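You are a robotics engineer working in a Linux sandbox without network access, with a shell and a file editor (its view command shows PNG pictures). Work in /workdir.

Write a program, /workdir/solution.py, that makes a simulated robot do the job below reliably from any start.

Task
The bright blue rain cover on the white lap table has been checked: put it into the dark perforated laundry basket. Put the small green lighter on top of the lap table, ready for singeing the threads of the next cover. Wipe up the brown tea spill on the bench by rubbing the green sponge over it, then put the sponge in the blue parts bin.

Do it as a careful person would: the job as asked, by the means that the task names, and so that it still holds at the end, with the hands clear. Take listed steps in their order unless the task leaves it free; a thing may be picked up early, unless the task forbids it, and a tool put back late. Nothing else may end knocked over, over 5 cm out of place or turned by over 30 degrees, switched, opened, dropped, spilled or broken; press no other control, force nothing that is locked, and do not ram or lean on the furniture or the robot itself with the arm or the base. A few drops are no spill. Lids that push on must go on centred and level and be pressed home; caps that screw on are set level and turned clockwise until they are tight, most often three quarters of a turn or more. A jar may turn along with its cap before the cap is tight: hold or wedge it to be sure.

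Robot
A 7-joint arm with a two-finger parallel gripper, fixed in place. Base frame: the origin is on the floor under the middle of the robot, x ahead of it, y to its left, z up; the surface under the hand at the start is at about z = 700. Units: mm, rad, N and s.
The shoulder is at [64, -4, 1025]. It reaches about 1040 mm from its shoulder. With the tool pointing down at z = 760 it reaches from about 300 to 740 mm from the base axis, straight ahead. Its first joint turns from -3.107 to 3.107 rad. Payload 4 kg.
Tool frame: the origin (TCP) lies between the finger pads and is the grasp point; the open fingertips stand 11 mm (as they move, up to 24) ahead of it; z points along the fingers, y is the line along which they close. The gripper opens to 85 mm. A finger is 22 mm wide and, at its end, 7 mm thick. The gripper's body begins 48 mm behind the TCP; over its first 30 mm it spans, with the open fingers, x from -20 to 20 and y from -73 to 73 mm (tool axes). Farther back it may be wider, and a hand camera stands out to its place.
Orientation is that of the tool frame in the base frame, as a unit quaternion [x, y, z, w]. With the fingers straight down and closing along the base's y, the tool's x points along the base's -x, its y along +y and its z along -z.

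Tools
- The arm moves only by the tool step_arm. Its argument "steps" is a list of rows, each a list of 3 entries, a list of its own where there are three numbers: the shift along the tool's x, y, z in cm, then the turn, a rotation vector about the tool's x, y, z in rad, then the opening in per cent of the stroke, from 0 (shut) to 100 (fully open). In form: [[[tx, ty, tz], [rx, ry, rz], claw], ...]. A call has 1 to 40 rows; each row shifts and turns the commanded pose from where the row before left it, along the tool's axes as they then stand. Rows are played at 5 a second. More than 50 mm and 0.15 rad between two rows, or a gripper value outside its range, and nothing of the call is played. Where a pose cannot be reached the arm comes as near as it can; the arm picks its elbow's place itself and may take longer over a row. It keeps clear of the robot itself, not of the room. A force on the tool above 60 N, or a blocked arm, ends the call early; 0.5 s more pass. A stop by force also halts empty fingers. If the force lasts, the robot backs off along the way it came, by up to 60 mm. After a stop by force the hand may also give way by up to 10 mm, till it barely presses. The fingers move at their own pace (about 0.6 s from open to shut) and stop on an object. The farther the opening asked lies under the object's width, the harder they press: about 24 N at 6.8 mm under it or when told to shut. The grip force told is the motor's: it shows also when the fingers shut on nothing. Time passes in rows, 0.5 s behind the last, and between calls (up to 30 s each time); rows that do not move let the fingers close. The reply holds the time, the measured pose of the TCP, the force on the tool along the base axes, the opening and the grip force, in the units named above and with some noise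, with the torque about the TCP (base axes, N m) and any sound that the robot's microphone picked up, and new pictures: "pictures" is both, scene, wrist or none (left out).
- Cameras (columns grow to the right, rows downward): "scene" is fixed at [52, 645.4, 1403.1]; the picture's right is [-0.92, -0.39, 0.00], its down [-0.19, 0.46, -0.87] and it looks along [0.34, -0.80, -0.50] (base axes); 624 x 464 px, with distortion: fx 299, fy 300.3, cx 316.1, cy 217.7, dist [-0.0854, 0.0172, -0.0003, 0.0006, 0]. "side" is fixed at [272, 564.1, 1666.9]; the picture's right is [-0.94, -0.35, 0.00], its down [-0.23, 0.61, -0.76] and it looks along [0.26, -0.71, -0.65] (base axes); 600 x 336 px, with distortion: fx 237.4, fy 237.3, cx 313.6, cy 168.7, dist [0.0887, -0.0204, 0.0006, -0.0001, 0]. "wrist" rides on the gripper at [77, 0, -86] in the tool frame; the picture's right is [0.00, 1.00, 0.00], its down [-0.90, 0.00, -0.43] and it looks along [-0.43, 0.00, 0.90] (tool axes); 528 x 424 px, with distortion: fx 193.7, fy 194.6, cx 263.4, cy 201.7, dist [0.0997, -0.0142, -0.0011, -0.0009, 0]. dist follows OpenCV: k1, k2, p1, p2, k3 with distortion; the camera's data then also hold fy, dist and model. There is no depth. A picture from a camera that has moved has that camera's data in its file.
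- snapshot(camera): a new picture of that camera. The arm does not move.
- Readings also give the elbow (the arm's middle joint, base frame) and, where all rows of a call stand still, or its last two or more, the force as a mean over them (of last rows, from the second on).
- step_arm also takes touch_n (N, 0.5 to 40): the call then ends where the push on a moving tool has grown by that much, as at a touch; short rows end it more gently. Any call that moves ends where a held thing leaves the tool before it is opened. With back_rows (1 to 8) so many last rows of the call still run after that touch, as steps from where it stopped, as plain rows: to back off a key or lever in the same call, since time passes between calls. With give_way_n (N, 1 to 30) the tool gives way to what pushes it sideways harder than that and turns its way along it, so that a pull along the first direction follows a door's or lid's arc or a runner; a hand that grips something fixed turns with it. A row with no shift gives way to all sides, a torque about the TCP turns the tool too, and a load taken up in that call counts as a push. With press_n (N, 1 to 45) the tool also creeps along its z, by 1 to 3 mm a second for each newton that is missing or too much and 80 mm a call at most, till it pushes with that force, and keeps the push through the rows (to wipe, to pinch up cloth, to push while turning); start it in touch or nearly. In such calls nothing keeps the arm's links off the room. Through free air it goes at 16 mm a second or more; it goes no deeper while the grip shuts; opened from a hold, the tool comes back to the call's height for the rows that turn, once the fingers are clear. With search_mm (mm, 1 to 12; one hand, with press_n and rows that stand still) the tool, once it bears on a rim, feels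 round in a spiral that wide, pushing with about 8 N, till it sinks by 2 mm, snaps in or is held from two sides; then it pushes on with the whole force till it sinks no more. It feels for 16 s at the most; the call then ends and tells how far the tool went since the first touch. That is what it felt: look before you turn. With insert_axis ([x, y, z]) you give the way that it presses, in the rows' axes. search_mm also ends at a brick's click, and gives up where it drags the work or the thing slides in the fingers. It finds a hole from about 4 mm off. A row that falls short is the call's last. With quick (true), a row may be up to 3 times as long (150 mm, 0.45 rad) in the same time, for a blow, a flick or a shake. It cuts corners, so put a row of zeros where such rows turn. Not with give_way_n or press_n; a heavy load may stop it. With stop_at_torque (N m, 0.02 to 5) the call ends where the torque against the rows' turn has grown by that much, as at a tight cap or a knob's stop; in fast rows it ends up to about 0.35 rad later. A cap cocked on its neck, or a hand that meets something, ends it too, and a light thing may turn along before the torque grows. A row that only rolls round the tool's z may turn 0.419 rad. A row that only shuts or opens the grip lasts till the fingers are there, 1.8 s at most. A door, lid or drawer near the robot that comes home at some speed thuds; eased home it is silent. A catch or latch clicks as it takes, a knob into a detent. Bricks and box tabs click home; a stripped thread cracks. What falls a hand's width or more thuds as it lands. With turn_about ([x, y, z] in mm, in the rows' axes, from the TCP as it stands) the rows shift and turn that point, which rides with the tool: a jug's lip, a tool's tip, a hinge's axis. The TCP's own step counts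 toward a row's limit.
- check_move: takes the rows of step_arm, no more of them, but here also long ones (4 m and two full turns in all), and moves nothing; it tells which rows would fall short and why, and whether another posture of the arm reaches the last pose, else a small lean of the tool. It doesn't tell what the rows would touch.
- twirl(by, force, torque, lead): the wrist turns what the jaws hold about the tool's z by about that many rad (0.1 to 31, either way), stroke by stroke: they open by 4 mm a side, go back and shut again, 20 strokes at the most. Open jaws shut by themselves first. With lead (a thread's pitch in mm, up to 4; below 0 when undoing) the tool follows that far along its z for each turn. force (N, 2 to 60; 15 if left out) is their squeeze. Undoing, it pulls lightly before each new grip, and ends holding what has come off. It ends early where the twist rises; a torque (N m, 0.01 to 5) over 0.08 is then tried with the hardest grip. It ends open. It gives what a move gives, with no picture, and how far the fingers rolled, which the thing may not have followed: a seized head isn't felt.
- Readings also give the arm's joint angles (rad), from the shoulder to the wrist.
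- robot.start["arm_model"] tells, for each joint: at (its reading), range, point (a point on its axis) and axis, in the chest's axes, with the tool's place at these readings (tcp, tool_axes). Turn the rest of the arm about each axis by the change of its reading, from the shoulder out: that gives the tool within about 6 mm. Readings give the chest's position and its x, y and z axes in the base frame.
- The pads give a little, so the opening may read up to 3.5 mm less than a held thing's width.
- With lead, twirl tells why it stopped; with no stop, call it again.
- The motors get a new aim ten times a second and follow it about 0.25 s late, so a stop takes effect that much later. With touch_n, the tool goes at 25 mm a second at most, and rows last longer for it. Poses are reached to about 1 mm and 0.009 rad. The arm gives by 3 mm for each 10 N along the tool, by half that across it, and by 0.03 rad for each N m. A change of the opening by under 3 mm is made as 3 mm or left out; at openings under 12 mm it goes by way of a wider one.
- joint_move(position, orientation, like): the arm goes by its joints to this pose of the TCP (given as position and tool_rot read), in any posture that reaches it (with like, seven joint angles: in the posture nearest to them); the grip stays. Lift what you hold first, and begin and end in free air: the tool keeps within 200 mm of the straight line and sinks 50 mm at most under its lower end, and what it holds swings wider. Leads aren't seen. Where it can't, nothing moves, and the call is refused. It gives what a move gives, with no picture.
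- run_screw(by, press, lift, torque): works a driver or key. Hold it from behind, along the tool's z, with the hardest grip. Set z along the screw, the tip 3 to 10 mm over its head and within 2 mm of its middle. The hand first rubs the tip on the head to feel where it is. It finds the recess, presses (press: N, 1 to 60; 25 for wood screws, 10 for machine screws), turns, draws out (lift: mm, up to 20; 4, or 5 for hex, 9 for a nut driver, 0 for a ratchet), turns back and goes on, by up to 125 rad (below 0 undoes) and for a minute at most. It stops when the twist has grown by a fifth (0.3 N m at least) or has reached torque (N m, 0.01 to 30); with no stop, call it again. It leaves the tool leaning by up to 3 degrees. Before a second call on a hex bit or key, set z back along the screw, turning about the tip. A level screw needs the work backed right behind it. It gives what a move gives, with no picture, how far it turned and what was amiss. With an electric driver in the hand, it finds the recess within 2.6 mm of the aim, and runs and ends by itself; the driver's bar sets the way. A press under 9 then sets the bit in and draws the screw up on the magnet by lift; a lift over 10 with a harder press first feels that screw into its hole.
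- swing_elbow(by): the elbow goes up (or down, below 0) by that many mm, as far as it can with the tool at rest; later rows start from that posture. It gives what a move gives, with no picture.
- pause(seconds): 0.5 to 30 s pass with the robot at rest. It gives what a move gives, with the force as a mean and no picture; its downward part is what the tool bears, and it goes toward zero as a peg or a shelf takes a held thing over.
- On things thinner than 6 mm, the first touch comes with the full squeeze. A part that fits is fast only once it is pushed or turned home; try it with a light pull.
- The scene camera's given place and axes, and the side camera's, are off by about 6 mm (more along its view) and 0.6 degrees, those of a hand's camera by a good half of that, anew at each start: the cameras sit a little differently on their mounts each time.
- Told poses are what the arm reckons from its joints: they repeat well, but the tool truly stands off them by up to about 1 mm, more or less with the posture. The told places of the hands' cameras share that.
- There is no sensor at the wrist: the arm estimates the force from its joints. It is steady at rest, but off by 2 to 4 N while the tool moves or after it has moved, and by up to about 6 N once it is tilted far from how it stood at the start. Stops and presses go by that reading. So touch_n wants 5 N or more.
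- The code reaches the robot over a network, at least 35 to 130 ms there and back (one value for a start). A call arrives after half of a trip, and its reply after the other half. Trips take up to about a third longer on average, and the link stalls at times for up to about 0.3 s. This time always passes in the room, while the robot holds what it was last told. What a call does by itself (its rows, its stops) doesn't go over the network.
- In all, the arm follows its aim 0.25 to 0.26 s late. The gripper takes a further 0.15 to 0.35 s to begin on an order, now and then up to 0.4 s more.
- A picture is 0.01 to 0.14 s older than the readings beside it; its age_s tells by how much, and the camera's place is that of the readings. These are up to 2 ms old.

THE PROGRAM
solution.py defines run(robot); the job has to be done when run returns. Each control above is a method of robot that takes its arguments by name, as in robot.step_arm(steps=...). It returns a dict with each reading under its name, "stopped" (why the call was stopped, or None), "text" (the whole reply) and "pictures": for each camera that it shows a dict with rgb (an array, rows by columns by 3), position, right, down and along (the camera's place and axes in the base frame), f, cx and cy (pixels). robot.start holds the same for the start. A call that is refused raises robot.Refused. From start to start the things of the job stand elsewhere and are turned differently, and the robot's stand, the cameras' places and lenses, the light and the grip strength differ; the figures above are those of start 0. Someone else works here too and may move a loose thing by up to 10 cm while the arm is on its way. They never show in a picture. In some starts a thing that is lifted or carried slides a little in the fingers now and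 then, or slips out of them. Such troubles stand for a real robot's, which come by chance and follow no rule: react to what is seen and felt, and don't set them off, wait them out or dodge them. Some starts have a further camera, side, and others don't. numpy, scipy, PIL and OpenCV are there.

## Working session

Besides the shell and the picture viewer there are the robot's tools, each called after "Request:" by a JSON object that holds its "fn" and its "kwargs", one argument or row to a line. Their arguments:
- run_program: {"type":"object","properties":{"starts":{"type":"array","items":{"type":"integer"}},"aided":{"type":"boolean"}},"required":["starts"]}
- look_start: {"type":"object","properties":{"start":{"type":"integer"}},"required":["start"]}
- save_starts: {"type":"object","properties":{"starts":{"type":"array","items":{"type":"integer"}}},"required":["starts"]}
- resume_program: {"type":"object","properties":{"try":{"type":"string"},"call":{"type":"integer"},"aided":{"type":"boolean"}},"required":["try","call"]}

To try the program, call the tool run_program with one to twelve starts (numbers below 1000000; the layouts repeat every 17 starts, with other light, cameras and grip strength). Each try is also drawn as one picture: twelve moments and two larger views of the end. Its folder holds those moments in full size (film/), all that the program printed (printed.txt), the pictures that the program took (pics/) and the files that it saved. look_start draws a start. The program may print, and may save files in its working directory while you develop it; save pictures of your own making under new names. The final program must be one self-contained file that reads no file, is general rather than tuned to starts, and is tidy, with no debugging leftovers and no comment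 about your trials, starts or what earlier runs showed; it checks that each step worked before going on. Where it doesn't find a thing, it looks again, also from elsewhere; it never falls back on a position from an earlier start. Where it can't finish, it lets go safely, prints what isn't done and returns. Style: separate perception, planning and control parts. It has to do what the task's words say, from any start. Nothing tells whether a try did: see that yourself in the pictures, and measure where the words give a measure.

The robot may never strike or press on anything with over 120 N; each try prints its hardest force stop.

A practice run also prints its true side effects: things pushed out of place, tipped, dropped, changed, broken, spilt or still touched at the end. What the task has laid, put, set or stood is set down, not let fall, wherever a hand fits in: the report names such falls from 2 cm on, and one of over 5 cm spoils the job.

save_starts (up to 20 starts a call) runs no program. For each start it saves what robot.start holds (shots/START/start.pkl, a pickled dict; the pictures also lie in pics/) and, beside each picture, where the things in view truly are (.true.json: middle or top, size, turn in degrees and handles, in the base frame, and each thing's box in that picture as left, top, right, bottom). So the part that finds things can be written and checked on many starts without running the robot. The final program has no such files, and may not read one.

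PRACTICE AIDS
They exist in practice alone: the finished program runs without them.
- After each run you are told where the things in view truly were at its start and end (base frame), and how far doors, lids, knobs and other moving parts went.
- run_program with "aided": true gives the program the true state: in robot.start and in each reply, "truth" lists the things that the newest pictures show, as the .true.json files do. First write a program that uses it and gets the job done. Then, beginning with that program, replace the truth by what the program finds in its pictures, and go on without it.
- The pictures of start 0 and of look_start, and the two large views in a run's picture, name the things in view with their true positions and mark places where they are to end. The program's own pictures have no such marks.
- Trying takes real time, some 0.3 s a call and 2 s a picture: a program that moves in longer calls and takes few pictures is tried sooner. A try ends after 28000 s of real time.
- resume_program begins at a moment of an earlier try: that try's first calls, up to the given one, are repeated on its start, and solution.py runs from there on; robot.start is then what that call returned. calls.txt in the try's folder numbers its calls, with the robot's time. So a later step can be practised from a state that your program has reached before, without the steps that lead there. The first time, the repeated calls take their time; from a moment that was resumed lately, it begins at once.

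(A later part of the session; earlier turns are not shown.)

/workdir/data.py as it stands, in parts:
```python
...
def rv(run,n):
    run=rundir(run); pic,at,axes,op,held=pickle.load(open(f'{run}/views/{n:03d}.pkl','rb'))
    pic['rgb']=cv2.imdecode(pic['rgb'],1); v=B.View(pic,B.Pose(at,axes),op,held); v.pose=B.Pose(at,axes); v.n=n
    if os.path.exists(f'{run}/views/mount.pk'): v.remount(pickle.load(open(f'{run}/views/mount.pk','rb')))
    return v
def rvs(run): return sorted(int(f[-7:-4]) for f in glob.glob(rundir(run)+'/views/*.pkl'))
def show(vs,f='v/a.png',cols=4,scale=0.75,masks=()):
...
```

```bash
cd /workdir && cat src/p4*.py
```

```text
# ======================================================================================
# The job
# ======================================================================================

class Job:
    """The four steps, each checked by a look and tried afresh when it has not worked."""

    TRIES = 6
    WIPE_FORCE = 6.0
    PINCH_OPENING = 60.0

    def __init__(self, robot):
        self.arm, self.planner = Arm(robot), Planner(robot.start)
        self.room = self.planner.room
        self.troubles = (Setback, robot.Refused)
        self.mount = np.zeros(6)
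        self.overview = []
        self.load = None
        self.spill = None

    def run(self):
        steps = [("look round", self.look_round),
                 ("put the rain cover into the laundry basket", self.stow_cover),
                 ("put the lighter on the lap table", self.lay_lighter),
                 ("wipe up the tea spill", self.wipe_spill),
                 ("put the sponge in the parts bin", self.bin_sponge)]
        undone = []
        for name, step in steps:
            if (undone and not self.overview) or not self.persist(name, step):
                undone.append(name)
        self.withdraw()
        print("Not done: " + "; ".join(undone) if undone else "The job is done.")

    def persist(self, name, step):
        for attempt in range(self.TRIES):
            try:
                if attempt and self.overview:
                    self.recover(attempt)
                step(attempt)
                return True
            except self.troubles as trouble:
                print(f"Could not {name} at try {attempt + 1}: {trouble}")
        self.let_go()
        return False

    # ---- Moving and looking

    def go(self, pose):
        path = self.planner.route(self.arm.pose, pose, self.arm.opening, self.load)
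        self.arm.follow(path, 30 if self.load else 45)

    def rise(self, height):
        self.arm.follow(self.planner.column(self.arm.pose, height)[1:], 25)

    def lower(self, pose, tolerance):
        """Go straight down to a pose by touch; tells how far above it the hand came to rest."""
        path = self.planner.column(pose, max(self.arm.pose.at[2] - pose.at[2], 0))[::-1]
        return self.arm.feel(path, tolerance)

    def look(self):
        held = self.load.thing.size[0] if isinstance(self.load, Grip) else 50.0 * bool(self.load)
        view = View(self.arm.picture(), self.arm.pose, self.arm.opening, held)
        view.remount(self.mount)
        if isinstance(self.load, Dangle):
            view.overlook(view.bright_blue)
        return view

    def look_from(self, poses):
        views = []
        for pose in poses:
            self.go(pose)
            views.append(self.look())
        return views

    def look_at(self, target, span, aside=50):
        """Two views of a place from so far off, beginning on the side where the hand is."""
        poses = self.planner.vantages(target, span, aside, self.arm.opening, self.load)
        return self.look_from(sorted(poses, key=lambda pose: distance(pose.at, self.arm.pose.at)))

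    def look_round(self, attempt):
        """Turn the hand camera outward, learn how it is mounted, and map the room."""
        poses = self.planner.survey(again=attempt % 2)
        self.arm.reposture(poses[0], self.planner.linkage.posture(poses[0])[0])
        views = [self.look()] + self.look_from(poses[1:])
        self.mount = mount_error(views)
        for view in views:
            view.remount(self.mount)
        self.map_room(views)
        if attempt < 2 and not (self.room.table and self.room.basket and self.room.bin):
            raise Setback("the lap table, the basket or the bin is not in sight")

    def map_room(self, views):
        room = self.room
        room.table = find_table(views) or room.table
        room.basket = find_basket(views) or room.basket
        room.bin = find_bin(views) or room.bin
        room.bottle = find_bottle(views, room.open_bench) or room.bottle
        self.overview = views

    def needed(self, thing, name):
        if thing is None:
            raise Setback(f"the {name} is not in sight")
        return thing

    # ---- Holding, recovering and letting go

    def holding(self, view=None):
        if isinstance(self.load, Grip) and not self.load.kind.squeeze:
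            return self.arm.opening > 6
        colours = [look.colour for look in self.load.kind.looks] if isinstance(self.load, Grip) else ["bright_blue"]
        return between_fingers(view or self.look(), self.arm.pose, colours)

    def check_hold(self, view=None):
        if not self.holding(view):
            raise Setback("the hand is empty")

    def release(self, opening):
        self.arm.grip(opening)
        self.load = None

    def recover(self, attempt):
        """Get clear; unless the hand still has its load, look at everything again."""
        self.rise(max(BENCH + 180 - self.arm.pose.at[2], 40))
        if self.load and not self.holding():
            self.load = None
        if not self.load:
            poses = self.planner.survey(again=attempt % 2)
            self.go(poses[0])
            self.arm.grip(Arm.STROKE)
            self.map_room([self.look()] + self.look_from(poses[1:]))

    def let_go(self):
        """Set down what the hand holds where it was taken from, or else where the hand is."""
        if not self.load:
            return
        home, opening = self.load.pose, self.arm.opening + 30
        with suppress(*self.troubles):
            self.go(self.planner.hover(home, self.load.length if isinstance(self.load, Dangle) else 60))
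        with suppress(*self.troubles):
            here = self.arm.pose
            self.lower(here.raised(BENCH + 15 - here.at[2]), 0)
        with suppress(*self.troubles):
            self.release(opening)
            self.rise(80)
        self.load = None

    def withdraw(self):
        with suppress(*self.troubles):
            self.go(self.planner.survey()[1])

    # ---- The cover

    def cover_in_basket(self, views):
        basket = self.room.basket
        inside = locate_cover(views, lambda at: basket.inset(at) > 30 and BENCH < at[2] < basket.top - 40)
        return inside is not None and not cover_on_rim(views, basket)

    def find_cover(self):
        """The cover and the places it may be at: on the lap table, or where it has fallen."""
        table = self.needed(self.room.table, "lap table")
        cloth = find_cloth(self.overview, grid_round(table.foot, 400, table.top + 15, 5), self.room.over_table)
        if cloth and cloth.depth.max() > 22:
            return cloth, self.room.over_table

        def within_reach(points):
            return self.planner.linkage.radius(points) < 950

        rough = self.needed(locate_cover(self.overview, lambda at: within_reach(at) and at[2] > BENCH - 20), "cover")
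        views = self.look_at(rough, 360)
        near = self.needed(locate_cover(views, lambda at: distance(at, rough) < 150), "cover")
        level = BENCH + 15 if near[2] < BENCH + 80 else near[2] - 15
        return self.needed(find_cloth(views, grid_round(near, 220, level, 4), within_reach), "cover"), within_reach

    def take_cover(self, attempt):
        cloth, allowed = self.find_cover()
        self.arm.grip(self.PINCH_OPENING)
        for _ in range(4):
            grid = grid_round(cloth.middle, 300, cloth.middle[2], 4)
            cloth = self.needed(find_cloth(self.look_at(cloth.middle, 320, 40), grid, allowed), "cover")
            pinch = self.planner.pinch(cloth, self.PINCH_OPENING, attempt)
            self.go(self.planner.hover(pinch, 70))
            if cloth_is_there(self.look(), cloth):
                self.lower(pinch, 14)
                if cloth_is_there(self.look(), cloth):
                    break
                self.rise(70)
        else:
            raise Setback("the cover does not stay in one place")
        self.rise(3)
        self.arm.grip(0)
        self.load = Dangle(pinch, np.linalg.norm(cloth.points - pinch.at, axis=1).max() + 25)
        self.rise(self.load.length + 30)
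        self.check_hold()

    def stow_cover(self, attempt):
        basket = self.needed(self.room.basket, "basket")
        if attempt and not self.load and self.cover_in_basket(self.look_into_basket()):
            return
        if not self.load:
            self.take_cover(attempt)
        for _ in range(3):
            drop = self.planner.into_basket(self.PINCH_OPENING)
            self.go(self.planner.hover(drop, basket.top + self.load.length + 35 - drop.at[2]))
            view = self.look()
            self.check_hold(view)
            seen = self.needed(find_basket([view]), "basket")
            if distance(seen.foot, basket.foot) < 25:
                break
            basket = self.room.basket = seen
        way_in = self.planner.column(drop, self.arm.pose.at[2] - drop.at[2])[::-1]
        self.arm.follow([pose for pose in way_in if pose.at[2] > basket.top + 30], 20)
        if self.lower(drop, 10) > 70:
            raise Setback("something is in the way into the basket")
        self.release(self.PINCH_OPENING)
        self.rise(basket.top + 80 - self.arm.pose.at[2])
        if not self.cover_in_basket(self.look_into_basket()):
            raise Setback("the cover is not seen inside the basket")

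    def look_into_basket(self):
        basket = self.room.basket
        return self.look_at(basket.foot + 0.4 * basket.size[2] * UP, 460, 60)

    # ---- The lighter and the sponge

    def find(self, kind):
        """Where the overview has a small thing: on the bench, or else on the lap table."""
        box = find_box(self.overview, kind, BENCH, self.room.open_bench)
        if not box and self.room.table:
            box = find_box(self.overview, kind, self.room.table.top, self.room.over_table)
        return self.needed(box, kind.name)

    def find_near(self, views, kind, box):
        return find_box(views, kind, box.foot[2], lambda foot: distance(foot, box.foot) < 160)

    def take(self, kind, box):
        """Close in on a small thing, looking again on the way, then grip and lift it."""
        opening = min(max(look.size[1] for look in kind.looks) + 24, Arm.STROKE)
        self.arm.grip(opening)
        height = 140
        for _ in range(8):
            grasp = self.planner.grasp(box, kind, opening, self.arm.pose)
            self.go(self.planner.hover(grasp, height))
            seen = self.find_near([self.look()], kind, box)
            if not seen and height < 140:
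                height = 140
                continue
            self.needed(seen, kind.name)
            drift = distance(seen.foot, box.foot) + 30 * abs(wrap(seen.yaw - box.yaw, np.pi))
            box = seen
            if height < 140 and drift < 6:
                grasp = self.planner.grasp(box, kind, opening, self.arm.pose)
                self.go(grasp.raised(box.size[2] + 15))
                if self.lower(grasp, 3) < 4 and box_is_there(self.look(), box, kind):
                    break
                self.rise(50)
            height = 55 if drift < 40 else 140
        else:
            raise Setback(f"the {kind.name} does not stay in one place")
        self.arm.grip(kind.squeeze * box.size[1])
        self.load = Grip(self.arm.pose, box, kind, self.arm.opening)
        if not self.holding() or self.arm.opening > box.size[1] + 14:
            self.release(opening)
            raise Setback(f"the fingers did not close on the {kind.name}")
        self.rise(45)
        self.check_hold()

    def set_down(self, pose, opening):
        """Lower the load till it bears on what is under it, and only then let go."""
        if not -12 < self.lower(pose.raised(-12), 22) - 12 < 22:
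            raise Setback("the hand did not come to rest where it should")
        self.release(opening)

    def lighter_on_table(self, views):
        table = self.room.table
        return find_box(views, LIGHTER, table.top, lambda foot: table.inset(foot) > 110) is not None

    def lay_lighter(self, attempt):
        table = self.needed(self.room.table, "lap table")
        if attempt and not self.load and self.lighter_on_table(self.overview):
            return
        if not self.load:
            self.take(LIGHTER, self.find(LIGHTER))
        for _ in range(3):
            place = self.planner.onto_table(self.load)
            self.go(self.planner.hover(place, 40))
            break
        self.check_hold()
        self.set_down(place, self.load.opening + 24)
        self.rise(70)
        if not self.lighter_on_table(self.look_at(place.at, 260)):
            raise Setback("the lighter is not seen on the lap table")

    def take_sponge(self):
        box = self.find(SPONGE)
        if self.room.bin:
            self.room.bin = find_bin(self.look_at_bin(), self.room.bin) or self.room.bin
        self.take(SPONGE, box)

    def look_at_bin(self):
        return self.look_at(self.room.bin.foot + 60 * UP, 400, 130 if self.load else 60)

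    def wipe_spill(self, attempt):
        if self.spill is None:
            rough = self.needed(find_spill(self.overview, self.room.open_bench), "spill").mean(axis=0)
            views = self.look_at(rough, 280)
            self.spill = self.needed(find_spill(views, lambda at: distance(at, rough) < 40), "spill")
        if not self.load:
            self.take_sponge()
        path = self.planner.wipe(self.load, self.spill, attempt)
        self.go(self.planner.hover(path[0], 25))
        force = max(self.arm.push + self.WIPE_FORCE, 3.0)
        if self.lower(path[0].raised(-12), 22) > 30:
            raise Setback("the sponge did not come down on the bench")
        self.arm.rub(path[1:], force)
        self.rise(30)
        views = self.look_at(self.spill.mean(axis=0), 220, 50)
        self.check_hold(views[-1])
        left, share_seen = spill_left(views, self.spill)
        if len(left) > 12:
            self.spill = np.vstack([self.spill, left])
            raise Setback("some tea is left")
        if share_seen < 0.9:
            raise Setback("the wiped place is not in sight")

    def sponge_in_bin(self):
        parts_bin = self.room.bin
        views = self.look_at(parts_bin.foot, 380, 25)
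        return green_inside(views, parts_bin)

    def bin_sponge(self, attempt):
        self.needed(self.room.bin, "parts bin")
        if attempt and not self.load and self.sponge_in_bin():
            return
        if not self.load:
            self.take_sponge()
        opening = self.load.thing.size[1] + 10
        self.room.bin = self.needed(find_bin(self.look_at_bin(), self.room.bin), "parts bin")
        place = self.planner.into_bin(self.load, opening)
        self.go(self.planner.hover(place, BIN[2] + 25))
        view = self.look()
        self.check_hold(view)
        if bin_has_moved(view, self.room.bin):
            raise Setback("the parts bin has been moved")
        self.set_down(place, opening)
        self.rise(BIN[2] + 40)
        if not self.sponge_in_bin():
            raise Setback("the sponge is not seen in the parts bin")


def run(robot):
    Job(robot).run()
```

```bash
cd /workdir && cat data.py sv.py && ls runs && cat t15.py t10.py t12.py && nproc
```

```text
import pickle, glob, re, numpy as np
from vis import *
def surveys():
    out={}
    for f in glob.glob('runs/00[67]_start*/survey.pkl'):
        s=int(re.search(r'start(\d+)',f).group(1)); d=pickle.load(open(f,'rb'))
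        T={}
        for v in d['views']:
            for t in v['truth']: T[t['name']]=t
        for t in d['start']['truth']: T[t['name']]=t
        d['T']=T; out[s]=d
    return dict(sorted(out.items()))
import built as B
from scipy.spatial.transform import Rotation as Rot
def mkview(pic,rd):
    return B.View(pic,B.Pose(np.array(rd['position']),Rot.from_quat(rd['tool_rot']).as_matrix()),rd['gripper_width'])
def views(d): return [mkview(v['pic'],v['reading']) for v in d['views']]+[mkview(d['start']['pictures']['wrist'],d['start'])]
def u8(v): return np.clip(v.rgb,0,255).astype(np.uint8)
def edge(im,m,c):
    im=np.ascontiguousarray(im); cs,_=cv2.findContours(m.astype(np.uint8),cv2.RETR_LIST,cv2.CHAIN_APPROX_NONE); cv2.drawContours(im,cs,-1,c,1); return im
import os
def rundir(k):
    return sorted(glob.glob(f'/workdir/runs/*_start{k}'))[-1] if isinstance(k,int) else k
def rv(run,n):
    run=rundir(run); pic,at,axes,op,held=pickle.load(open(f'{run}/views/{n:03d}.pkl','rb'))
    pic['rgb']=cv2.imdecode(pic['rgb'],1); v=B.View(pic,B.Pose(at,axes),op,held); v.pose=B.Pose(at,axes); v.n=n
    if os.path.exists(f'{run}/views/mount.pk'): v.remount(pickle.load(open(f'{run}/views/mount.pk','rb')))
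    return v
def rvs(run): return sorted(int(f[-7:-4]) for f in glob.glob(rundir(run)+'/views/*.pkl'))
def show(vs,f='v/a.png',cols=4,scale=0.75,masks=()):
    ims=[]
    for v in vs:
        im=edge(u8(v),v.usable,(255,255,0))
        for m in masks: im=edge(im,getattr(v,m) if isinstance(m,str) else m(v),(255,0,255))
        cv2.putText(im,str(getattr(v,'n','')),(5,20),0,0.7,(255,0,0),2)
        ims.append(cv2.resize(im,None,fx=scale,fy=scale,interpolation=cv2.INTER_AREA))
    save(f,ims,cols)
import sys
from data import *
run=int(sys.argv[1]) if sys.argv[1].isdigit() else sys.argv[1]
ns=[int(a) for a in sys.argv[2:] if a.isdigit()]; ms=[a for a in sys.argv[2:] if not a.isdigit()]
show([rv(run,n) for n in ns],masks=ms,cols=min(4,len(ns)),scale=0.75 if len(ns)>3 else 1)
002_start0
003_start0
004_start0
005_start0
006_start17
006_start18
006_start19
006_start20
006_start21
006_start22
006_start23
006_start24
006_start25
007_start26
007_start27
007_start28
007_start29
007_start30
007_start31
007_start32
007_start33
008_start34
009_start35
009_start41
from data import *
ims=[]
for n in (93,95,109,107,111):
    v=rv(35,n)
    for blob in B.whole_blobs(v,v.leaf_green,12):
        for look in B.LIGHTER.looks:
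            b=B.match_box(v,blob,look,950)
            if b and B.distance(b.foot,[808,249,950])<60: print(n,b.foot.round(),round(np.degrees(b.yaw)),look.size,round(b.match,2),B.has_black_head(v,b),np.median(v.red[blob]/v.green[blob]).round(2),v.rgb[blob].mean(0).round(),blob.sum())
    u=v.project([808,249,956]).astype(int); im=u8(v)[u[1]-45:u[1]+45,u[0]-45:u[0]+45]; m=v.leaf_green[u[1]-45:u[1]+45,u[0]-45:u[0]+45]
    ims.append(edge(cv2.resize(im,None,fx=3,fy=3,interpolation=0),cv2.resize(m.astype(np.uint8),None,fx=3,fy=3,interpolation=0),(255,0,255)))
save('v/a.png',ims,5)
from data import *
import time
S=surveys(); M=pickle.load(open('mount.pkl','rb'))
for s,d in S.items():
    T=d['T']; vs=views(d)[:7]
    for v in vs: v.remount(M[s])
    t0=time.time()
    sh=np.array(T['scouring sponge']['centre'])-[330,-330,713]
    table=B.Thing(np.array([800,0,700.])+sh,np.pi/2,B.TABLE)
    ok=lambda p: 120<p[0]<800 and table.inset(p)<0
    L=B.find_box(vs,B.LIGHTER,700,ok); P=B.find_box(vs,B.SPONGE,700,ok); t1=time.time()
    sp=B.find_spill(vs,ok)
    bn=B.Thing(np.array([*T['parts bin']['centre'][:2],700]),np.radians(T['parts bin']['yaw']-90),B.BIN)
    bo=B.find_bottle(vs,lambda p: ok(p) and bn.inset(p)<-20)
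    c=B.locate_cover(vs,lambda p: np.hypot(p[0]-60,p[1])<1000 and p[2]>690)
    cl=B.find_cloth(vs,B.grid_round(table.foot,350,965,5),lambda g: table.inset(g)>0)
    e=lambda b,n:None if b is None else ((b.foot-T[n]['centre'])[:2].round(),round(b.match,2),b.size[1])
    print(s,'L',e(L,'thread lighter'),'S',e(P,'scouring sponge'),'spill',None if sp is None else ((sp.mean(0)-sh)[:2].round(),np.ptp(sp,axis=0)[:2]),'bot',None if bo is None else (bo.foot-sh-[508,-408,700])[:2].round(),'cov',None if c is None else (c-sh).round(),(cl.middle-sh).round(),cl.depth.max().round(),'t %.1f %.1f'%(t1-t0,time.time()-t1))
from data import *
import time
np.set_printoptions(precision=2,suppress=True)
S=surveys()
for s,d in S.items():
    T=d['T']; P=B.Planner(d['start']); R=P.room
    th=lambda n,size,dy=0: B.Thing(np.array([*T[n]['centre'][:2],700.]),np.radians(T[n].get('yaw',28.7)+dy),size)
    R.table=th('lap table',B.TABLE); R.basket=th('laundry basket',B.BASKET,90); R.bin=th('parts bin',B.BIN,-90); R.bottle=th('bottle cap',B.BOTTLE)
    def rep(n,p,op,load=None,rise=160):
        a=P.linkage.posture(p)[0]
        print('   %-7s'%n,p.at.round(),'lean %.2f roll %.2f slack %.0f clear %.0f'%(np.arccos(-p.axes[2,2]),a[6],P.linkage.slack(p),P.clearance(P.column(p,rise),op,load,True)),'t %.1f'%(time.time()-rep.t)); rep.t=time.time()
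    rep.t=time.time(); print(s%17)
    cur=P.survey()[1]
    c=np.array(T['bright blue rain cover']['centre'])+[0,12,5]; g=B.grid_round(c,100,965,4).reshape(-1,3); dd=95-np.linalg.norm(g-c,axis=1)
    rep('pinch',P.pinch(B.Cloth(g[dd>0],dd[dd>0]),60,0),60)
    rep('basket',P.into_basket(60),60,None,320)
    L=th('thread lighter',B.LIGHTER.looks[0].size); p=P.grasp(L,B.LIGHTER,48,cur); rep('lighter',p,48)
    G=B.Grip(p,L,B.LIGHTER,24); q=P.onto_table(G); rep('table',q,48,None,40); print('      off centre',(q.at-R.table.foot).round())
    Sp=th('scouring sponge',B.SPONGE.looks[0].size); p=P.grasp(Sp,B.SPONGE,71,cur); rep('sponge',p,71)
    G=B.Grip(p,Sp,B.SPONGE,28)
    c=Sp.foot+[0,183,0]; g=B.grid_round(c,33,700,3).reshape(-1,3); w=P.wipe(G,g[np.linalg.norm(g-c,axis=1)<33],0); rep('wipe',w[0],28,G)
    rep('bin',P.into_bin(G,57),57,G)
2
```

```bash
cd /workdir && cut -c1-230 runs/*start41/log.txt
```

```text
#1 joint_move 0 {} t11.5 [300.0, 420.2, 1179.8] F[0.4, -0.7, 0.3] w85.2/0.2 q[ 1.18  0.38  0.08  0.97  0.11  1.72 -1.09] 
#2 snapshot
#3 step_arm 12 {} t14.8 [389.0, 29.5, 1179.4] F[1.0, 0.6, 0.4] w85.2/0.0 q[ 0.48 -0.08  0.35  1.51  0.04  1.56 -0.14] 
#4 snapshot
#5 step_arm 12 {} t18.1 [311.7, -360.6, 1180.7] F[0.9, 0.7, 0.7] w85.2/0.2 q[-0.48  0.31  0.88  1.16 -0.38  1.74  1.26] 
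#6 snapshot
#7 step_arm 11 {} t21.0 [436.4, -385.6, 1241.1] F[-0.9, 1.9, -1.5] w85.2/0.1 q[ 0.03 -0.02  0.82  1.55  0.02  0.8  -0.  ] 
#8 snapshot
#9 step_arm 6 {} t22.9 [561.8, -200.2, 1238.6] F[-0.3, 1.4, -0.7] w85.2/0.0 q[ 0.21 -0.01  0.59  1.55  0.02  0.79 -0.  ] 
#10 snapshot
#11 step_arm 7 {} t25.1 [598.9, 26.5, 1240.6] F[1.0, 0.2, -0.8] w85.2/0.0 q[ 0.39 -0.01  0.35  1.55 -0.01  0.79  0.01] 
#12 snapshot
#13 step_arm 7 {} t27.4 [539.1, 249.5, 1240.4] F[1.8, -0.2, -2.1] w85.2/0.1 q[ 0.58  0.01  0.11  1.52 -0.01  0.82  0.  ] 
#14 snapshot
  mount_error -> [ 1.53  2.6   3.76  0.01  0.   -0.  ] (0.8s)
  find_table -> T([807.6 203.4 700. ] yaw 90 w400.0 m0.85) (0.2s)
  find_basket -> T([ 769.8 -413.   700. ] yaw -0 w422.0 m0.92) (0.2s)
  find_bin -> T([ 266.7 -275.7  700. ] yaw 296 w150.0 m0.97) (0.3s)
  find_bottle -> T([ 508.  -205.3  700. ] yaw 0 w66.0 m1.00) (0.1s)
  find_cloth -> Cloth([844. 297. 965.] d95 n1728) (0.0s)
#15 step_arm 3 {} t30.4 [538.5, 248.8, 1240.4] F[2.5, 0.0, -1.6] w60.0/0.0 q[ 0.58  0.01  0.11  1.52 -0.01  0.82  0.  ] ['mean force: [2.45, 0.01, -1.63]']
#16 step_arm 5 {} t32.1 [702.2, 288.4, 1160.5] F[0.6, 0.3, 0.5] w60.0/0.1 q[ 0.48  0.68  0.15  0.6  -0.08  1.4  -0.03] 
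#17 snapshot
#18 step_arm 3 {} t33.7 [729.6, 212.7, 1159.2] F[0.9, 0.4, -1.0] w60.0/0.0 q[ 0.33  0.68  0.12  0.61 -0.12  1.41  0.1 ] 
#19 snapshot
  find_cloth -> Cloth([845. 301. 965.] d96 n2668) (0.0s)
  pinch -> P([804.  285.4 965. ] z[ 0.45  0.17 -0.88] x[0.82 0.31 0.48]) (0.0s)
#20 step_arm 5 {} t35.6 [803.9, 286.1, 1034.1] F[-0.3, 0.6, -2.5] w60.4/0.0 q[ 0.4   0.92  0.12  0.55 -0.12  1.17  0.04] 
#21 snapshot
  cloth_is_there -> True (0.0s)
#22 step_arm 4 {'touch_n': 6.0} t39.3 [805.0, 286.2, 972.2] F[-0.2, 0.3, 1.7] w60.4/0.3 q[ 0.4   0.92  0.11  0.76 -0.12  0.96  0.05] ["stopped in row 4: the force on the tool changed by as much as was asked; the commanded pose now
#23 snapshot
  cloth_is_there -> True (0.0s)
#24 step_arm 1 {} t40.2 [804.7, 286.2, 974.7] F[0.6, 0.2, 0.0] w60.4/0.0 q[ 0.4   0.92  0.12  0.76 -0.12  0.96  0.04] 
#25 step_arm 3 {} t43.3 [804.7, 286.1, 976.7] F[0.6, 0.2, 2.1] w2.0/21.6 q[ 0.4   0.92  0.11  0.77 -0.12  0.95  0.05] ['mean force: [0.41, 0.43, 1.36]']
#26 step_arm 14 {} t46.7 [720.1, 253.2, 1217.3] F[0.1, -0.3, -1.3] w2.0/21.8 q[ 0.39  0.72  0.11  0.36 -0.1   1.56  0.02] 
#27 snapshot
  between_fingers -> True (0.0s)
  into_basket -> P([ 769.8 -413.   835. ] z[ 0.34 -0.2  -0.92] x[ 0.8  -0.46  0.39]) (0.1s)
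#28 step_arm 32 {} t53.9 [568.3, -296.2, 1290.8] F[0.3, 1.5, -0.3] w2.0/21.9 q[-0.48  0.55  0.22  0.37 -0.16  1.83  0.04] 
#29 snapshot
  between_fingers -> True (0.0s)
  find_basket -> T([ 769.9 -413.4  700. ] yaw 0 w422.0 m0.85) (0.1s)
#30 step_arm 16 {} t58.0 [705.0, -374.7, 1101.1] F[-1.1, 1.6, 1.4] w2.0/22.0 q[-0.49  0.88  0.21  0.39 -0.18  1.48  0.04] 
#31 step_arm 18 {'touch_n': 6.0} t69.7 [769.8, -412.2, 834.0] F[-0.9, 1.0, 0.3] w2.0/21.6 q[-0.47  1.2   0.22  0.57 -0.24  0.99  0.08] 
#32 step_arm 3 {} t71.7 [769.8, -412.3, 834.4] F[-1.0, 1.0, 0.3] w60.4/0.0 q[-0.47  1.2   0.22  0.57 -0.24  0.99  0.08] ['mean force: [-0.95, 0.95, 0.28]']
#33 step_arm 16 {} t75.5 [692.9, -367.9, 1123.7] F[-1.2, -0.1, -1.6] w60.4/0.0 q[-0.48  0.85  0.23  0.38 -0.2   1.52  0.04] 
#34 step_arm 4 {} t77.0 [596.7, -380.2, 1174.2] F[-0.5, 1.1, 0.5] w60.4/0.1 q[-0.56  0.59  0.22  0.71 -0.19  1.46  0.17] 
#35 snapshot
#36 step_arm 4 {} t78.5 [657.3, -276.8, 1174.4] F[-0.4, 1.6, -0.5] w60.4/0.2 q[-0.33  0.6   0.23  0.7  -0.12  1.46 -0.04] 
#37 snapshot
  locate_cover -> [ 778.59 -433.02  781.1 ] (0.0s)
  cover_on_rim -> False (0.0s)
  find_box -> T([275.8 300.8 700. ] yaw 156 w12.0 m0.77) (0.4s)
#38 step_arm 3 {} t80.7 [657.9, -276.0, 1173.7] F[-0.1, 1.4, -0.5] w48.4/0.0 q[-0.33  0.6   0.23  0.7  -0.12  1.46 -0.04] ['mean force: [-0.09, 1.45, -0.49]']
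  grasp -> P([271.5 302.7 729. ] z[ 0.27 -0.12 -0.96] x[ 0.87 -0.39  0.3 ]) (0.1s)
#39 step_arm 26 {} t86.6 [271.9, 302.2, 870.1] F[0.9, 0.8, 1.2] w48.4/0.0 q[ 1.33  0.41  0.16  2.06  0.37  0.72 -1.88] 
#40 snapshot
  find_box -> T([272.9 298.7 700. ] yaw 154 w24.0 m0.80) (0.0s)
  grasp -> P([268.6 300.8 728.9] z[ 0.27 -0.13 -0.96] x[ 0.86 -0.42  0.3 ]) (0.1s)
#41 step_arm 3 {} t88.0 [268.2, 301.3, 783.6] F[0.0, 0.8, -0.4] w48.4/0.0 q[ 1.37  0.61  0.22  2.14  0.4   0.45 -2.01] 
#42 snapshot
  find_box -> T([273.  298.9 700. ] yaw 155 w24.0 m0.83) (0.0s)
  grasp -> P([268.8 300.9 728.9] z[ 0.27 -0.13 -0.96] x[ 0.86 -0.41  0.3 ]) (0.1s)
#43 step_arm 1 {} t89.0 [268.3, 301.0, 756.0] F[-0.1, 1.1, 0.6] w48.4/0.0 q[ 1.39  0.69  0.24  2.15  0.42  0.36 -2.03] 
#44 step_arm 2 {'touch_n': 6.0} t90.7 [269.7, 300.9, 728.7] F[0.0, 0.7, 0.0] w48.4/0.0 q[ 1.41  0.77  0.28  2.15  0.42  0.28 -2.06] 
#45 snapshot
  box_is_there -> True (0.0s)
#46 step_arm 3 {} t92.4 [269.7, 300.7, 728.9] F[0.0, 0.8, 0.4] w24.0/21.7 q[ 1.41  0.77  0.28  2.15  0.42  0.28 -2.06] ['mean force: [-0.02, 0.79, 0.24]']
#47 step_arm 2 {} t93.4 [269.7, 301.1, 774.3] F[0.8, 1.4, -1.1] w24.0/21.8 q[ 1.39  0.64  0.24  2.14  0.4   0.42 -2.  ] 
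  onto_table -> P([778.9 202.6 978.9] z[ 0.29  0.08 -0.95] x[0.92 0.26 0.3 ]) (0.1s)
#48 step_arm 40 {} t102.1 [723.1, 250.8, 1016.8] F[0.6, 1.1, -0.1] w24.0/21.8 q[ 0.39  0.81  0.03  0.76  0.03  1.28 -0.19] 
#49 step_arm 4 {} t103.6 [778.3, 203.2, 1019.3] F[-0.8, 0.5, -0.2] w24.0/21.8 q[ 0.27  0.95 -0.    0.48  0.    1.4   0.  ] 
#50 step_arm 4 {'touch_n': 6.0} t106.3 [779.0, 203.3, 979.0] F[0.1, -0.1, -0.1] w24.0/21.6 q[ 0.27  0.94 -0.    0.64  0.    1.26 -0.  ] ["stopped in row 4: the force on the tool changed by as much as was asked; the commanded pose 
#51 step_arm 3 {} t107.9 [779.1, 203.2, 979.0] F[0.1, -0.1, -0.2] w48.0/0.1 q[ 0.27  0.94 -0.    0.64  0.    1.26 -0.  ] ['mean force: [0.03, -0.09, -0.12]']
#52 step_arm 4 {} t109.2 [774.2, 201.5, 1047.2] F[0.0, -0.3, -1.4] w48.0/0.1 q[ 0.27  0.97 -0.    0.34 -0.    1.53  0.  ] 
#53 step_arm 5 {} t110.8 [706.7, 131.7, 1137.3] F[-1.5, 1.1, 0.0] w48.0/0.0 q[ 0.18  0.74 -0.02  0.5  -0.01  1.65  0.08] 
#54 snapshot
#55 step_arm 3 {} t112.2 [681.4, 228.3, 1136.2] F[-0.9, -0.1, 1.5] w48.0/0.0 q[ 0.36  0.75  0.    0.48  0.02  1.66 -0.08] 
#56 snapshot
  find_box -> T([783.5 208.3 950. ] yaw 16 w24.0 m0.79) (0.1s)
  find_spill -> A(344, 3)[329.  55. 700.] (0.1s)
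#57 step_arm 14 {} t116.3 [255.9, 92.6, 891.6] F[1.3, 0.5, 0.8] w48.0/0.1 q[ 0.4  -0.02 -0.07  2.49  0.04  0.58 -0.3 ] 
#58 snapshot
#59 step_arm 6 {} t118.2 [277.1, -4.2, 888.4] F[0.3, 0.5, 0.6] w48.0/0.0 q[ 0.14 -0.01  0.21  2.5  -0.05  0.56  0.31] 
#60 snapshot
  find_spill -> A(355, 3)[328.  55. 700.] (0.0s)
  find_box -> T([ 329.2 -126.   700. ] yaw 28 w47.0 m0.96) (0.2s)
#61 step_arm 14 {} t121.9 [280.8, -190.9, 1069.8] F[0.1, 0.8, -0.5] w48.0/0.0 q[-0.2  -0.13  0.43  1.9   0.09  1.27 -0.32] 
#62 snapshot
#63 step_arm 5 {} t123.7 [183.7, -262.2, 1069.3] F[0.7, 0.6, 1.1] w48.0/0.0 q[-0.34 -0.18  0.69  1.91  0.11  1.27  0.08] 
#64 snapshot
  find_bin -> T([ 266.2 -276.5  700. ] yaw 296 w150.0 m0.98) (0.4s)
#65 step_arm 3 {} t125.8 [183.7, -261.7, 1069.3] F[0.8, 1.5, 0.8] w71.2/0.0 q[-0.34 -0.18  0.68  1.92  0.11  1.27  0.07] ['mean force: [0.84, 1.49, 0.79]']
  grasp -> P([ 332.  -124.5  733.8] z[-0.17 -0.09 -0.98] x[ 0.86  0.47 -0.2 ]) (0.1s)
#66 step_arm 18 {} t130.0 [332.2, -124.4, 873.3] F[0.9, 0.9, 1.2] w71.2/0.0 q[0.03 0.36 0.41 2.12 0.01 0.82 0.85] 
#67 snapshot
  find_box -> T([ 328.7 -125.8  700. ] yaw 28 w47.0 m0.95) (0.0s)
  grasp -> P([ 331.5 -124.3  733.8] z[-0.18 -0.09 -0.98] x[ 0.86  0.46 -0.2 ]) (0.1s)
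#68 step_arm 3 {} t131.4 [332.1, -125.1, 789.1] F[1.3, 0.2, 1.7] w71.2/0.1 q[-0.03  0.56  0.35  2.21 -0.07  0.53  0.88] 
#69 snapshot
  find_box -> T([ 328.4 -126.3  700. ] yaw 28 w47.0 m0.94) (0.0s)
  grasp -> P([ 331.2 -124.8  733.8] z[-0.18 -0.09 -0.98] x[ 0.86  0.46 -0.2 ]) (0.1s)
#70 step_arm 1 {} t132.4 [331.2, -124.4, 774.7] F[-0.8, 1.1, 0.7] w71.2/0.0 q[-0.04  0.6   0.33  2.22 -0.07  0.48  0.9 ] 
#71 step_arm 4 {'touch_n': 6.0} t134.6 [330.9, -124.9, 734.2] F[0.6, 0.9, 2.7] w71.2/0.1 q[-0.09  0.72  0.28  2.22 -0.1   0.36  0.9 ] 
#72 snapshot
  box_is_there -> True (0.0s)
#73 step_arm 3 {} t136.5 [332.2, -124.4, 736.2] F[0.4, 1.1, 4.6] w28.4/5.3 q[-0.1   0.71  0.27  2.23 -0.1   0.36  0.91] ['mean force: [0.53, 0.92, 3.94]']
#74 snapshot
  between_fingers -> True (0.0s)
#75 step_arm 2 {} t137.7 [331.2, -124.4, 779.8] F[-0.1, 0.8, 0.9] w28.0/4.1 q[-0.06  0.59  0.31  2.22 -0.07  0.5   0.89] 
#76 snapshot
  between_fingers -> True (0.0s)
  wipe -> [8: P([333.  -20.2 736.2] z[-0.19 -0.04 -0.98] x[ 0.96  0.2  -0.2 ]) .. P([344.6 -17.8 736.2] z[-0.19 -0.04 -0.98] x[ 0.96  0.2  -0.2 ])] (0.1s)
#77 step_arm 28 {} t144.1 [332.3, -20.8, 760.3] F[-0.2, 0.0, 0.3] w28.0/4.0 q[ 0.15  0.63  0.24  2.24 -0.2   0.49  0.45] 
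#78 step_arm 2 {'touch_n': 6.0} t146.1 [333.3, -20.5, 737.6] F[1.0, 0.1, 5.0] w28.4/5.5 q[ 0.12  0.7   0.21  2.25 -0.22  0.4   0.47] ["stopped in row 2: the force on the tool changed by as much as was asked; the commanded pose now
#79 step_arm 40 {'press_n': 6.254225086774411} t154.6 [319.4, 100.5, 733.3] F[0.4, -3.0, 5.7] w28.8/5.7 q[ 0.46  0.71  0.16  2.23 -0.3   0.43  0.17] 
#80 step_arm 15 {'press_n': 6.254225086774411} t158.2 [343.4, -17.2, 732.2] F[0.3, 4.0, 7.6] w28.8/6.0 q[ 0.11  0.72  0.18  2.21 -0.18  0.42  0.41] 
#81 step_arm 2 {} t159.2 [343.7, -18.4, 760.7] F[0.3, -0.3, 0.1] w28.0/4.4 q[ 0.12  0.64  0.2   2.21 -0.15  0.51  0.4 ] 
#82 step_arm 6 {} t161.1 [268.3, -5.5, 838.0] F[0.5, 0.8, 0.5] w28.0/4.4 q[ 0.2   0.23  0.25  2.5  -0.09  0.47  0.33] 
#83 snapshot
#84 step_arm 5 {} t162.9 [247.9, 92.0, 837.5] F[-0.6, 1.3, 1.3] w28.0/3.9 q[ 0.57  0.23  0.16  2.49 -0.1   0.48 -0.12] 
#85 snapshot
  between_fingers -> True (0.0s)
  spill_left -> ([], 1.0) (0.0s)
#86 step_arm 18 {} t167.2 [306.7, -112.3, 1064.4] F[0.0, 0.0, 0.4] w28.0/4.5 q[ 0.24 -0.19  0.51  1.96  0.15  1.28 -0.71] 
#87 snapshot
#88 step_arm 12 {} t170.4 [98.8, -266.1, 1066.4] F[1.0, 0.1, 0.3] w28.0/4.3 q[ 0.03 -0.5   0.95  1.96  0.41  1.39 -0.1 ] 
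#89 snapshot
  find_bin -> T([ 266.  -276.1  700. ] yaw 296 w150.0 m0.98) (0.4s)
  into_bin -> P([ 281.1 -268.8  743.6] z[-0.04 -0.02 -1.  ] x[ 0.9   0.44 -0.05]) (0.9s)
#90 step_arm 16 {} t175.6 [280.5, -269.3, 892.0] F[-0.3, 0.4, 0.7] w28.0/4.2 q[ 1.36 -0.73  1.76  2.06  0.84  1.14  0.45] 
#91 snapshot
  between_fingers -> True (0.0s)
  bin_has_moved -> False (0.0s)
#92 step_arm 10 {'touch_n': 6.0} t182.9 [282.4, -268.9, 740.4] F[1.1, 0.9, 4.7] w28.4/5.0 q[ 1.58 -0.98  2.15  2.2   1.32  0.85  0.09] ["stopped in row 10: the force on the tool changed by as much as was asked; the commanded pose 
#93 step_arm 3 {} t184.7 [281.4, -269.3, 739.5] F[0.8, 0.6, 0.9] w57.6/0.0 q[ 1.58 -0.98  2.15  2.2   1.32  0.85  0.09] ['mean force: [1.02, 0.72, 2.05]']
#94 step_arm 10 {} t187.2 [282.5, -269.2, 904.6] F[0.0, 1.0, 0.3] w57.6/0.0 q[ 1.34 -0.7   1.73  2.05  0.82  1.15  0.46] 
#95 step_arm 15 {} t190.8 [251.3, -211.8, 990.3] F[-0.4, 0.0, -0.3] w57.6/0.0 q[ 0.54 -0.25  1.16  2.14  0.3   1.03 -0.46] 
#96 snapshot
#97 step_arm 2 {} t191.9 [210.6, -240.4, 988.6] F[0.4, 0.2, 0.1] w57.6/0.0 q[ 0.47 -0.33  1.2   2.14  0.38  1.05 -0.38] 
#98 snapshot
  green_inside -> True (0.0s)
#99 step_arm 12 {} t195.8 [391.0, 29.1, 1179.3] F[0.3, 0.6, 0.1] w57.6/0.0 q[ 0.91 -0.1   0.71  1.52  0.1   1.56 -0.2 ] 
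PRINT The job is done.
```

```bash
cd /workdir && grep -n "between_fingers\|PRINT" -B2 runs/009_start35/log.txt | cut -c1-170 | head -60; python - <<'E'
from data import *
print(rvs(35)); print(rvs(34))
E
```

```text
36-#26 step_arm 12 {} t46.1 [786.5, 385.8, 1211.1] F[0.4, -1.5, 1.0] w1.5/41.9 q[ 0.53  0.82  0.22  0.38 -0.21  1.15  0.05] 
37-#27 snapshot
38:  between_fingers -> False (0.0s)
39:PRINT Could not put the rain cover into the laundry basket at try 1: the hand is empty
40-#28 step_arm 2 {} t47.3 [760.1, 372.5, 1251.1] F[0.6, -1.3, 1.1] w1.5/41.9 q[ 0.53  0.75  0.22  0.39 -0.2   1.22  0.04] 
41-#29 snapshot
42:  between_fingers -> False (0.0s)
--
90-#64 step_arm 10 {} t103.3 [310.6, 322.4, 909.5] F[1.1, -1.3, 0.3] w3.3/8.1 q[ 0.83  0.19 -0.04  2.34 -0.45  0.12  0.56] 
91-#65 snapshot
92:  between_fingers -> True (0.0s)
--
95-#67 step_arm 12 {} t115.1 [651.4, -206.3, 1234.6] F[1.5, -0.6, 0.5] w2.9/7.3 q[-0.18  0.65  0.66  0.4  -0.51  1.8   0.13] 
96-#68 snapshot
97:  between_fingers -> True (0.0s)
--
135-#95 snapshot
136-  find_box -> None (0.0s)
137:PRINT Could not put the lighter on the lap table at try 1: the lighter is not seen on the lap table
--
163-#114 snapshot
164-  find_box -> None (0.0s)
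165:PRINT Could not put the lighter on the lap table at try 2: the lighter is not in sight
166-#115 step_arm 2 {} t202.7 [381.7, 10.6, 907.3] F[0.8, -1.2, -1.2] w48.4/0.0 q[ 2.2  -0.29  2.1   2.21  0.31  0.71  0.18] 
167-#116 step_arm 17 {} t206.5 [384.8, 305.1, 1103.8] F[2.6, -0.1, 0.4] w48.4/0.0 q[ 3.06 -0.63  1.56  1.43  0.76  1.66 -1.27] ['out of reach, approached as far as the ar
168:PRINT Could not put the lighter on the lap table at try 3: the arm fell short of a pose
169-#117 step_arm 2 {} t207.4 [387.3, 304.6, 1126.2] F[1.5, -0.1, 0.7] w48.4/0.0 q[ 3.07 -0.56  1.62  1.37  0.7   1.67 -1.2 ] ['out of reach, approached as far as the arm
170:PRINT Could not put the lighter on the lap table at try 4: the arm fell short of a pose
171-#118 step_arm 2 {} t208.3 [387.2, 303.6, 1138.3] F[1.0, -0.6, 0.0] w48.4/0.1 q[ 3.06 -0.6   1.54  1.34  0.74  1.72 -1.23] ['out of reach, approached as far as the arm
172:PRINT Could not put the lighter on the lap table at try 5: the arm fell short of a pose
173-#119 step_arm 2 {} t209.0 [388.8, 302.5, 1150.2] F[2.2, 0.2, -0.1] w48.4/0.1 q[ 3.06 -0.58  1.54  1.31  0.74  1.74 -1.21] ['out of reach, approached as far as the arm
174:PRINT Could not put the lighter on the lap table at try 6: the arm fell short of a pose
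--
201-#136 step_arm 3 {} t227.8 [381.5, 20.4, 733.4] F[1.2, -0.3, 3.6] w27.5/7.0 q[ 2.35 -1.34  1.76  2.31  1.53  1.28 -1.  ] ['mean force: [1.17, -0.12, 2.37]']
202-#137 snapshot
203:  between_fingers -> True (0.0s)
204-#138 step_arm 2 {} t228.9 [382.4, 20.1, 777.8] F[1.8, 0.7, -0.6] w27.5/5.5 q[ 2.32 -1.25  1.64  2.3   1.38  1.31 -0.95] 
205-#139 snapshot
206:  between_fingers -> True (0.0s)
--
215-#147 step_arm 4 {} t248.7 [281.7, 198.6, 824.9] F[2.1, -0.4, 0.0] w27.5/5.2 q[ 2.92 -1.01  1.58  2.41  1.29  1.16 -1.59] 
216-#148 snapshot
217:  between_fingers -> True (0.0s)
--
225-#153 step_arm 17 {} t261.4 [364.4, -161.6, 889.4] F[0.1, 1.1, -1.2] w27.5/5.3 q[ 1.8  -0.64  1.78  2.17  0.95  1.05 -2.  ] 
226-#154 snapshot
227:  between_fingers -> True (0.0s)
--
236-  green_inside -> True (0.0s)
237-#162 step_arm 7 {} t278.8 [390.1, 29.2, 1181.3] F[1.8, 0.1, 0.1] w57.6/0.0 q[ 1.91 -0.51  1.05  1.52  0.56  1.75 -0.76] 
238:PRINT Not done: put the lighter on the lap table
[2, 4, 6, 8, 10, 12, 14, 17, 19, 21, 23, 27, 29, 32, 34, 36, 38, 40, 42, 44, 46, 48, 50, 52, 55, 57, 59, 61, 65, 68, 74, 76, 79, 81, 84, 93, 95, 99, 101, 103, 105, 107, 109, 111, 114, 121, 123, 125, 127, 130, 132, 135, 137, 139, 146, 148, 150, 152, 154, 159, 161]
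[]
```

```bash
cd /workdir && python - <<'E'
from data import *
vs=[rv(35,n) for n in (23,27,29,65,68)]+[rv(41,n) for n in (23,27,29)]
show(vs,masks=['bright_blue'],cols=4,scale=0.75)
E
```

```text
(no output)
```

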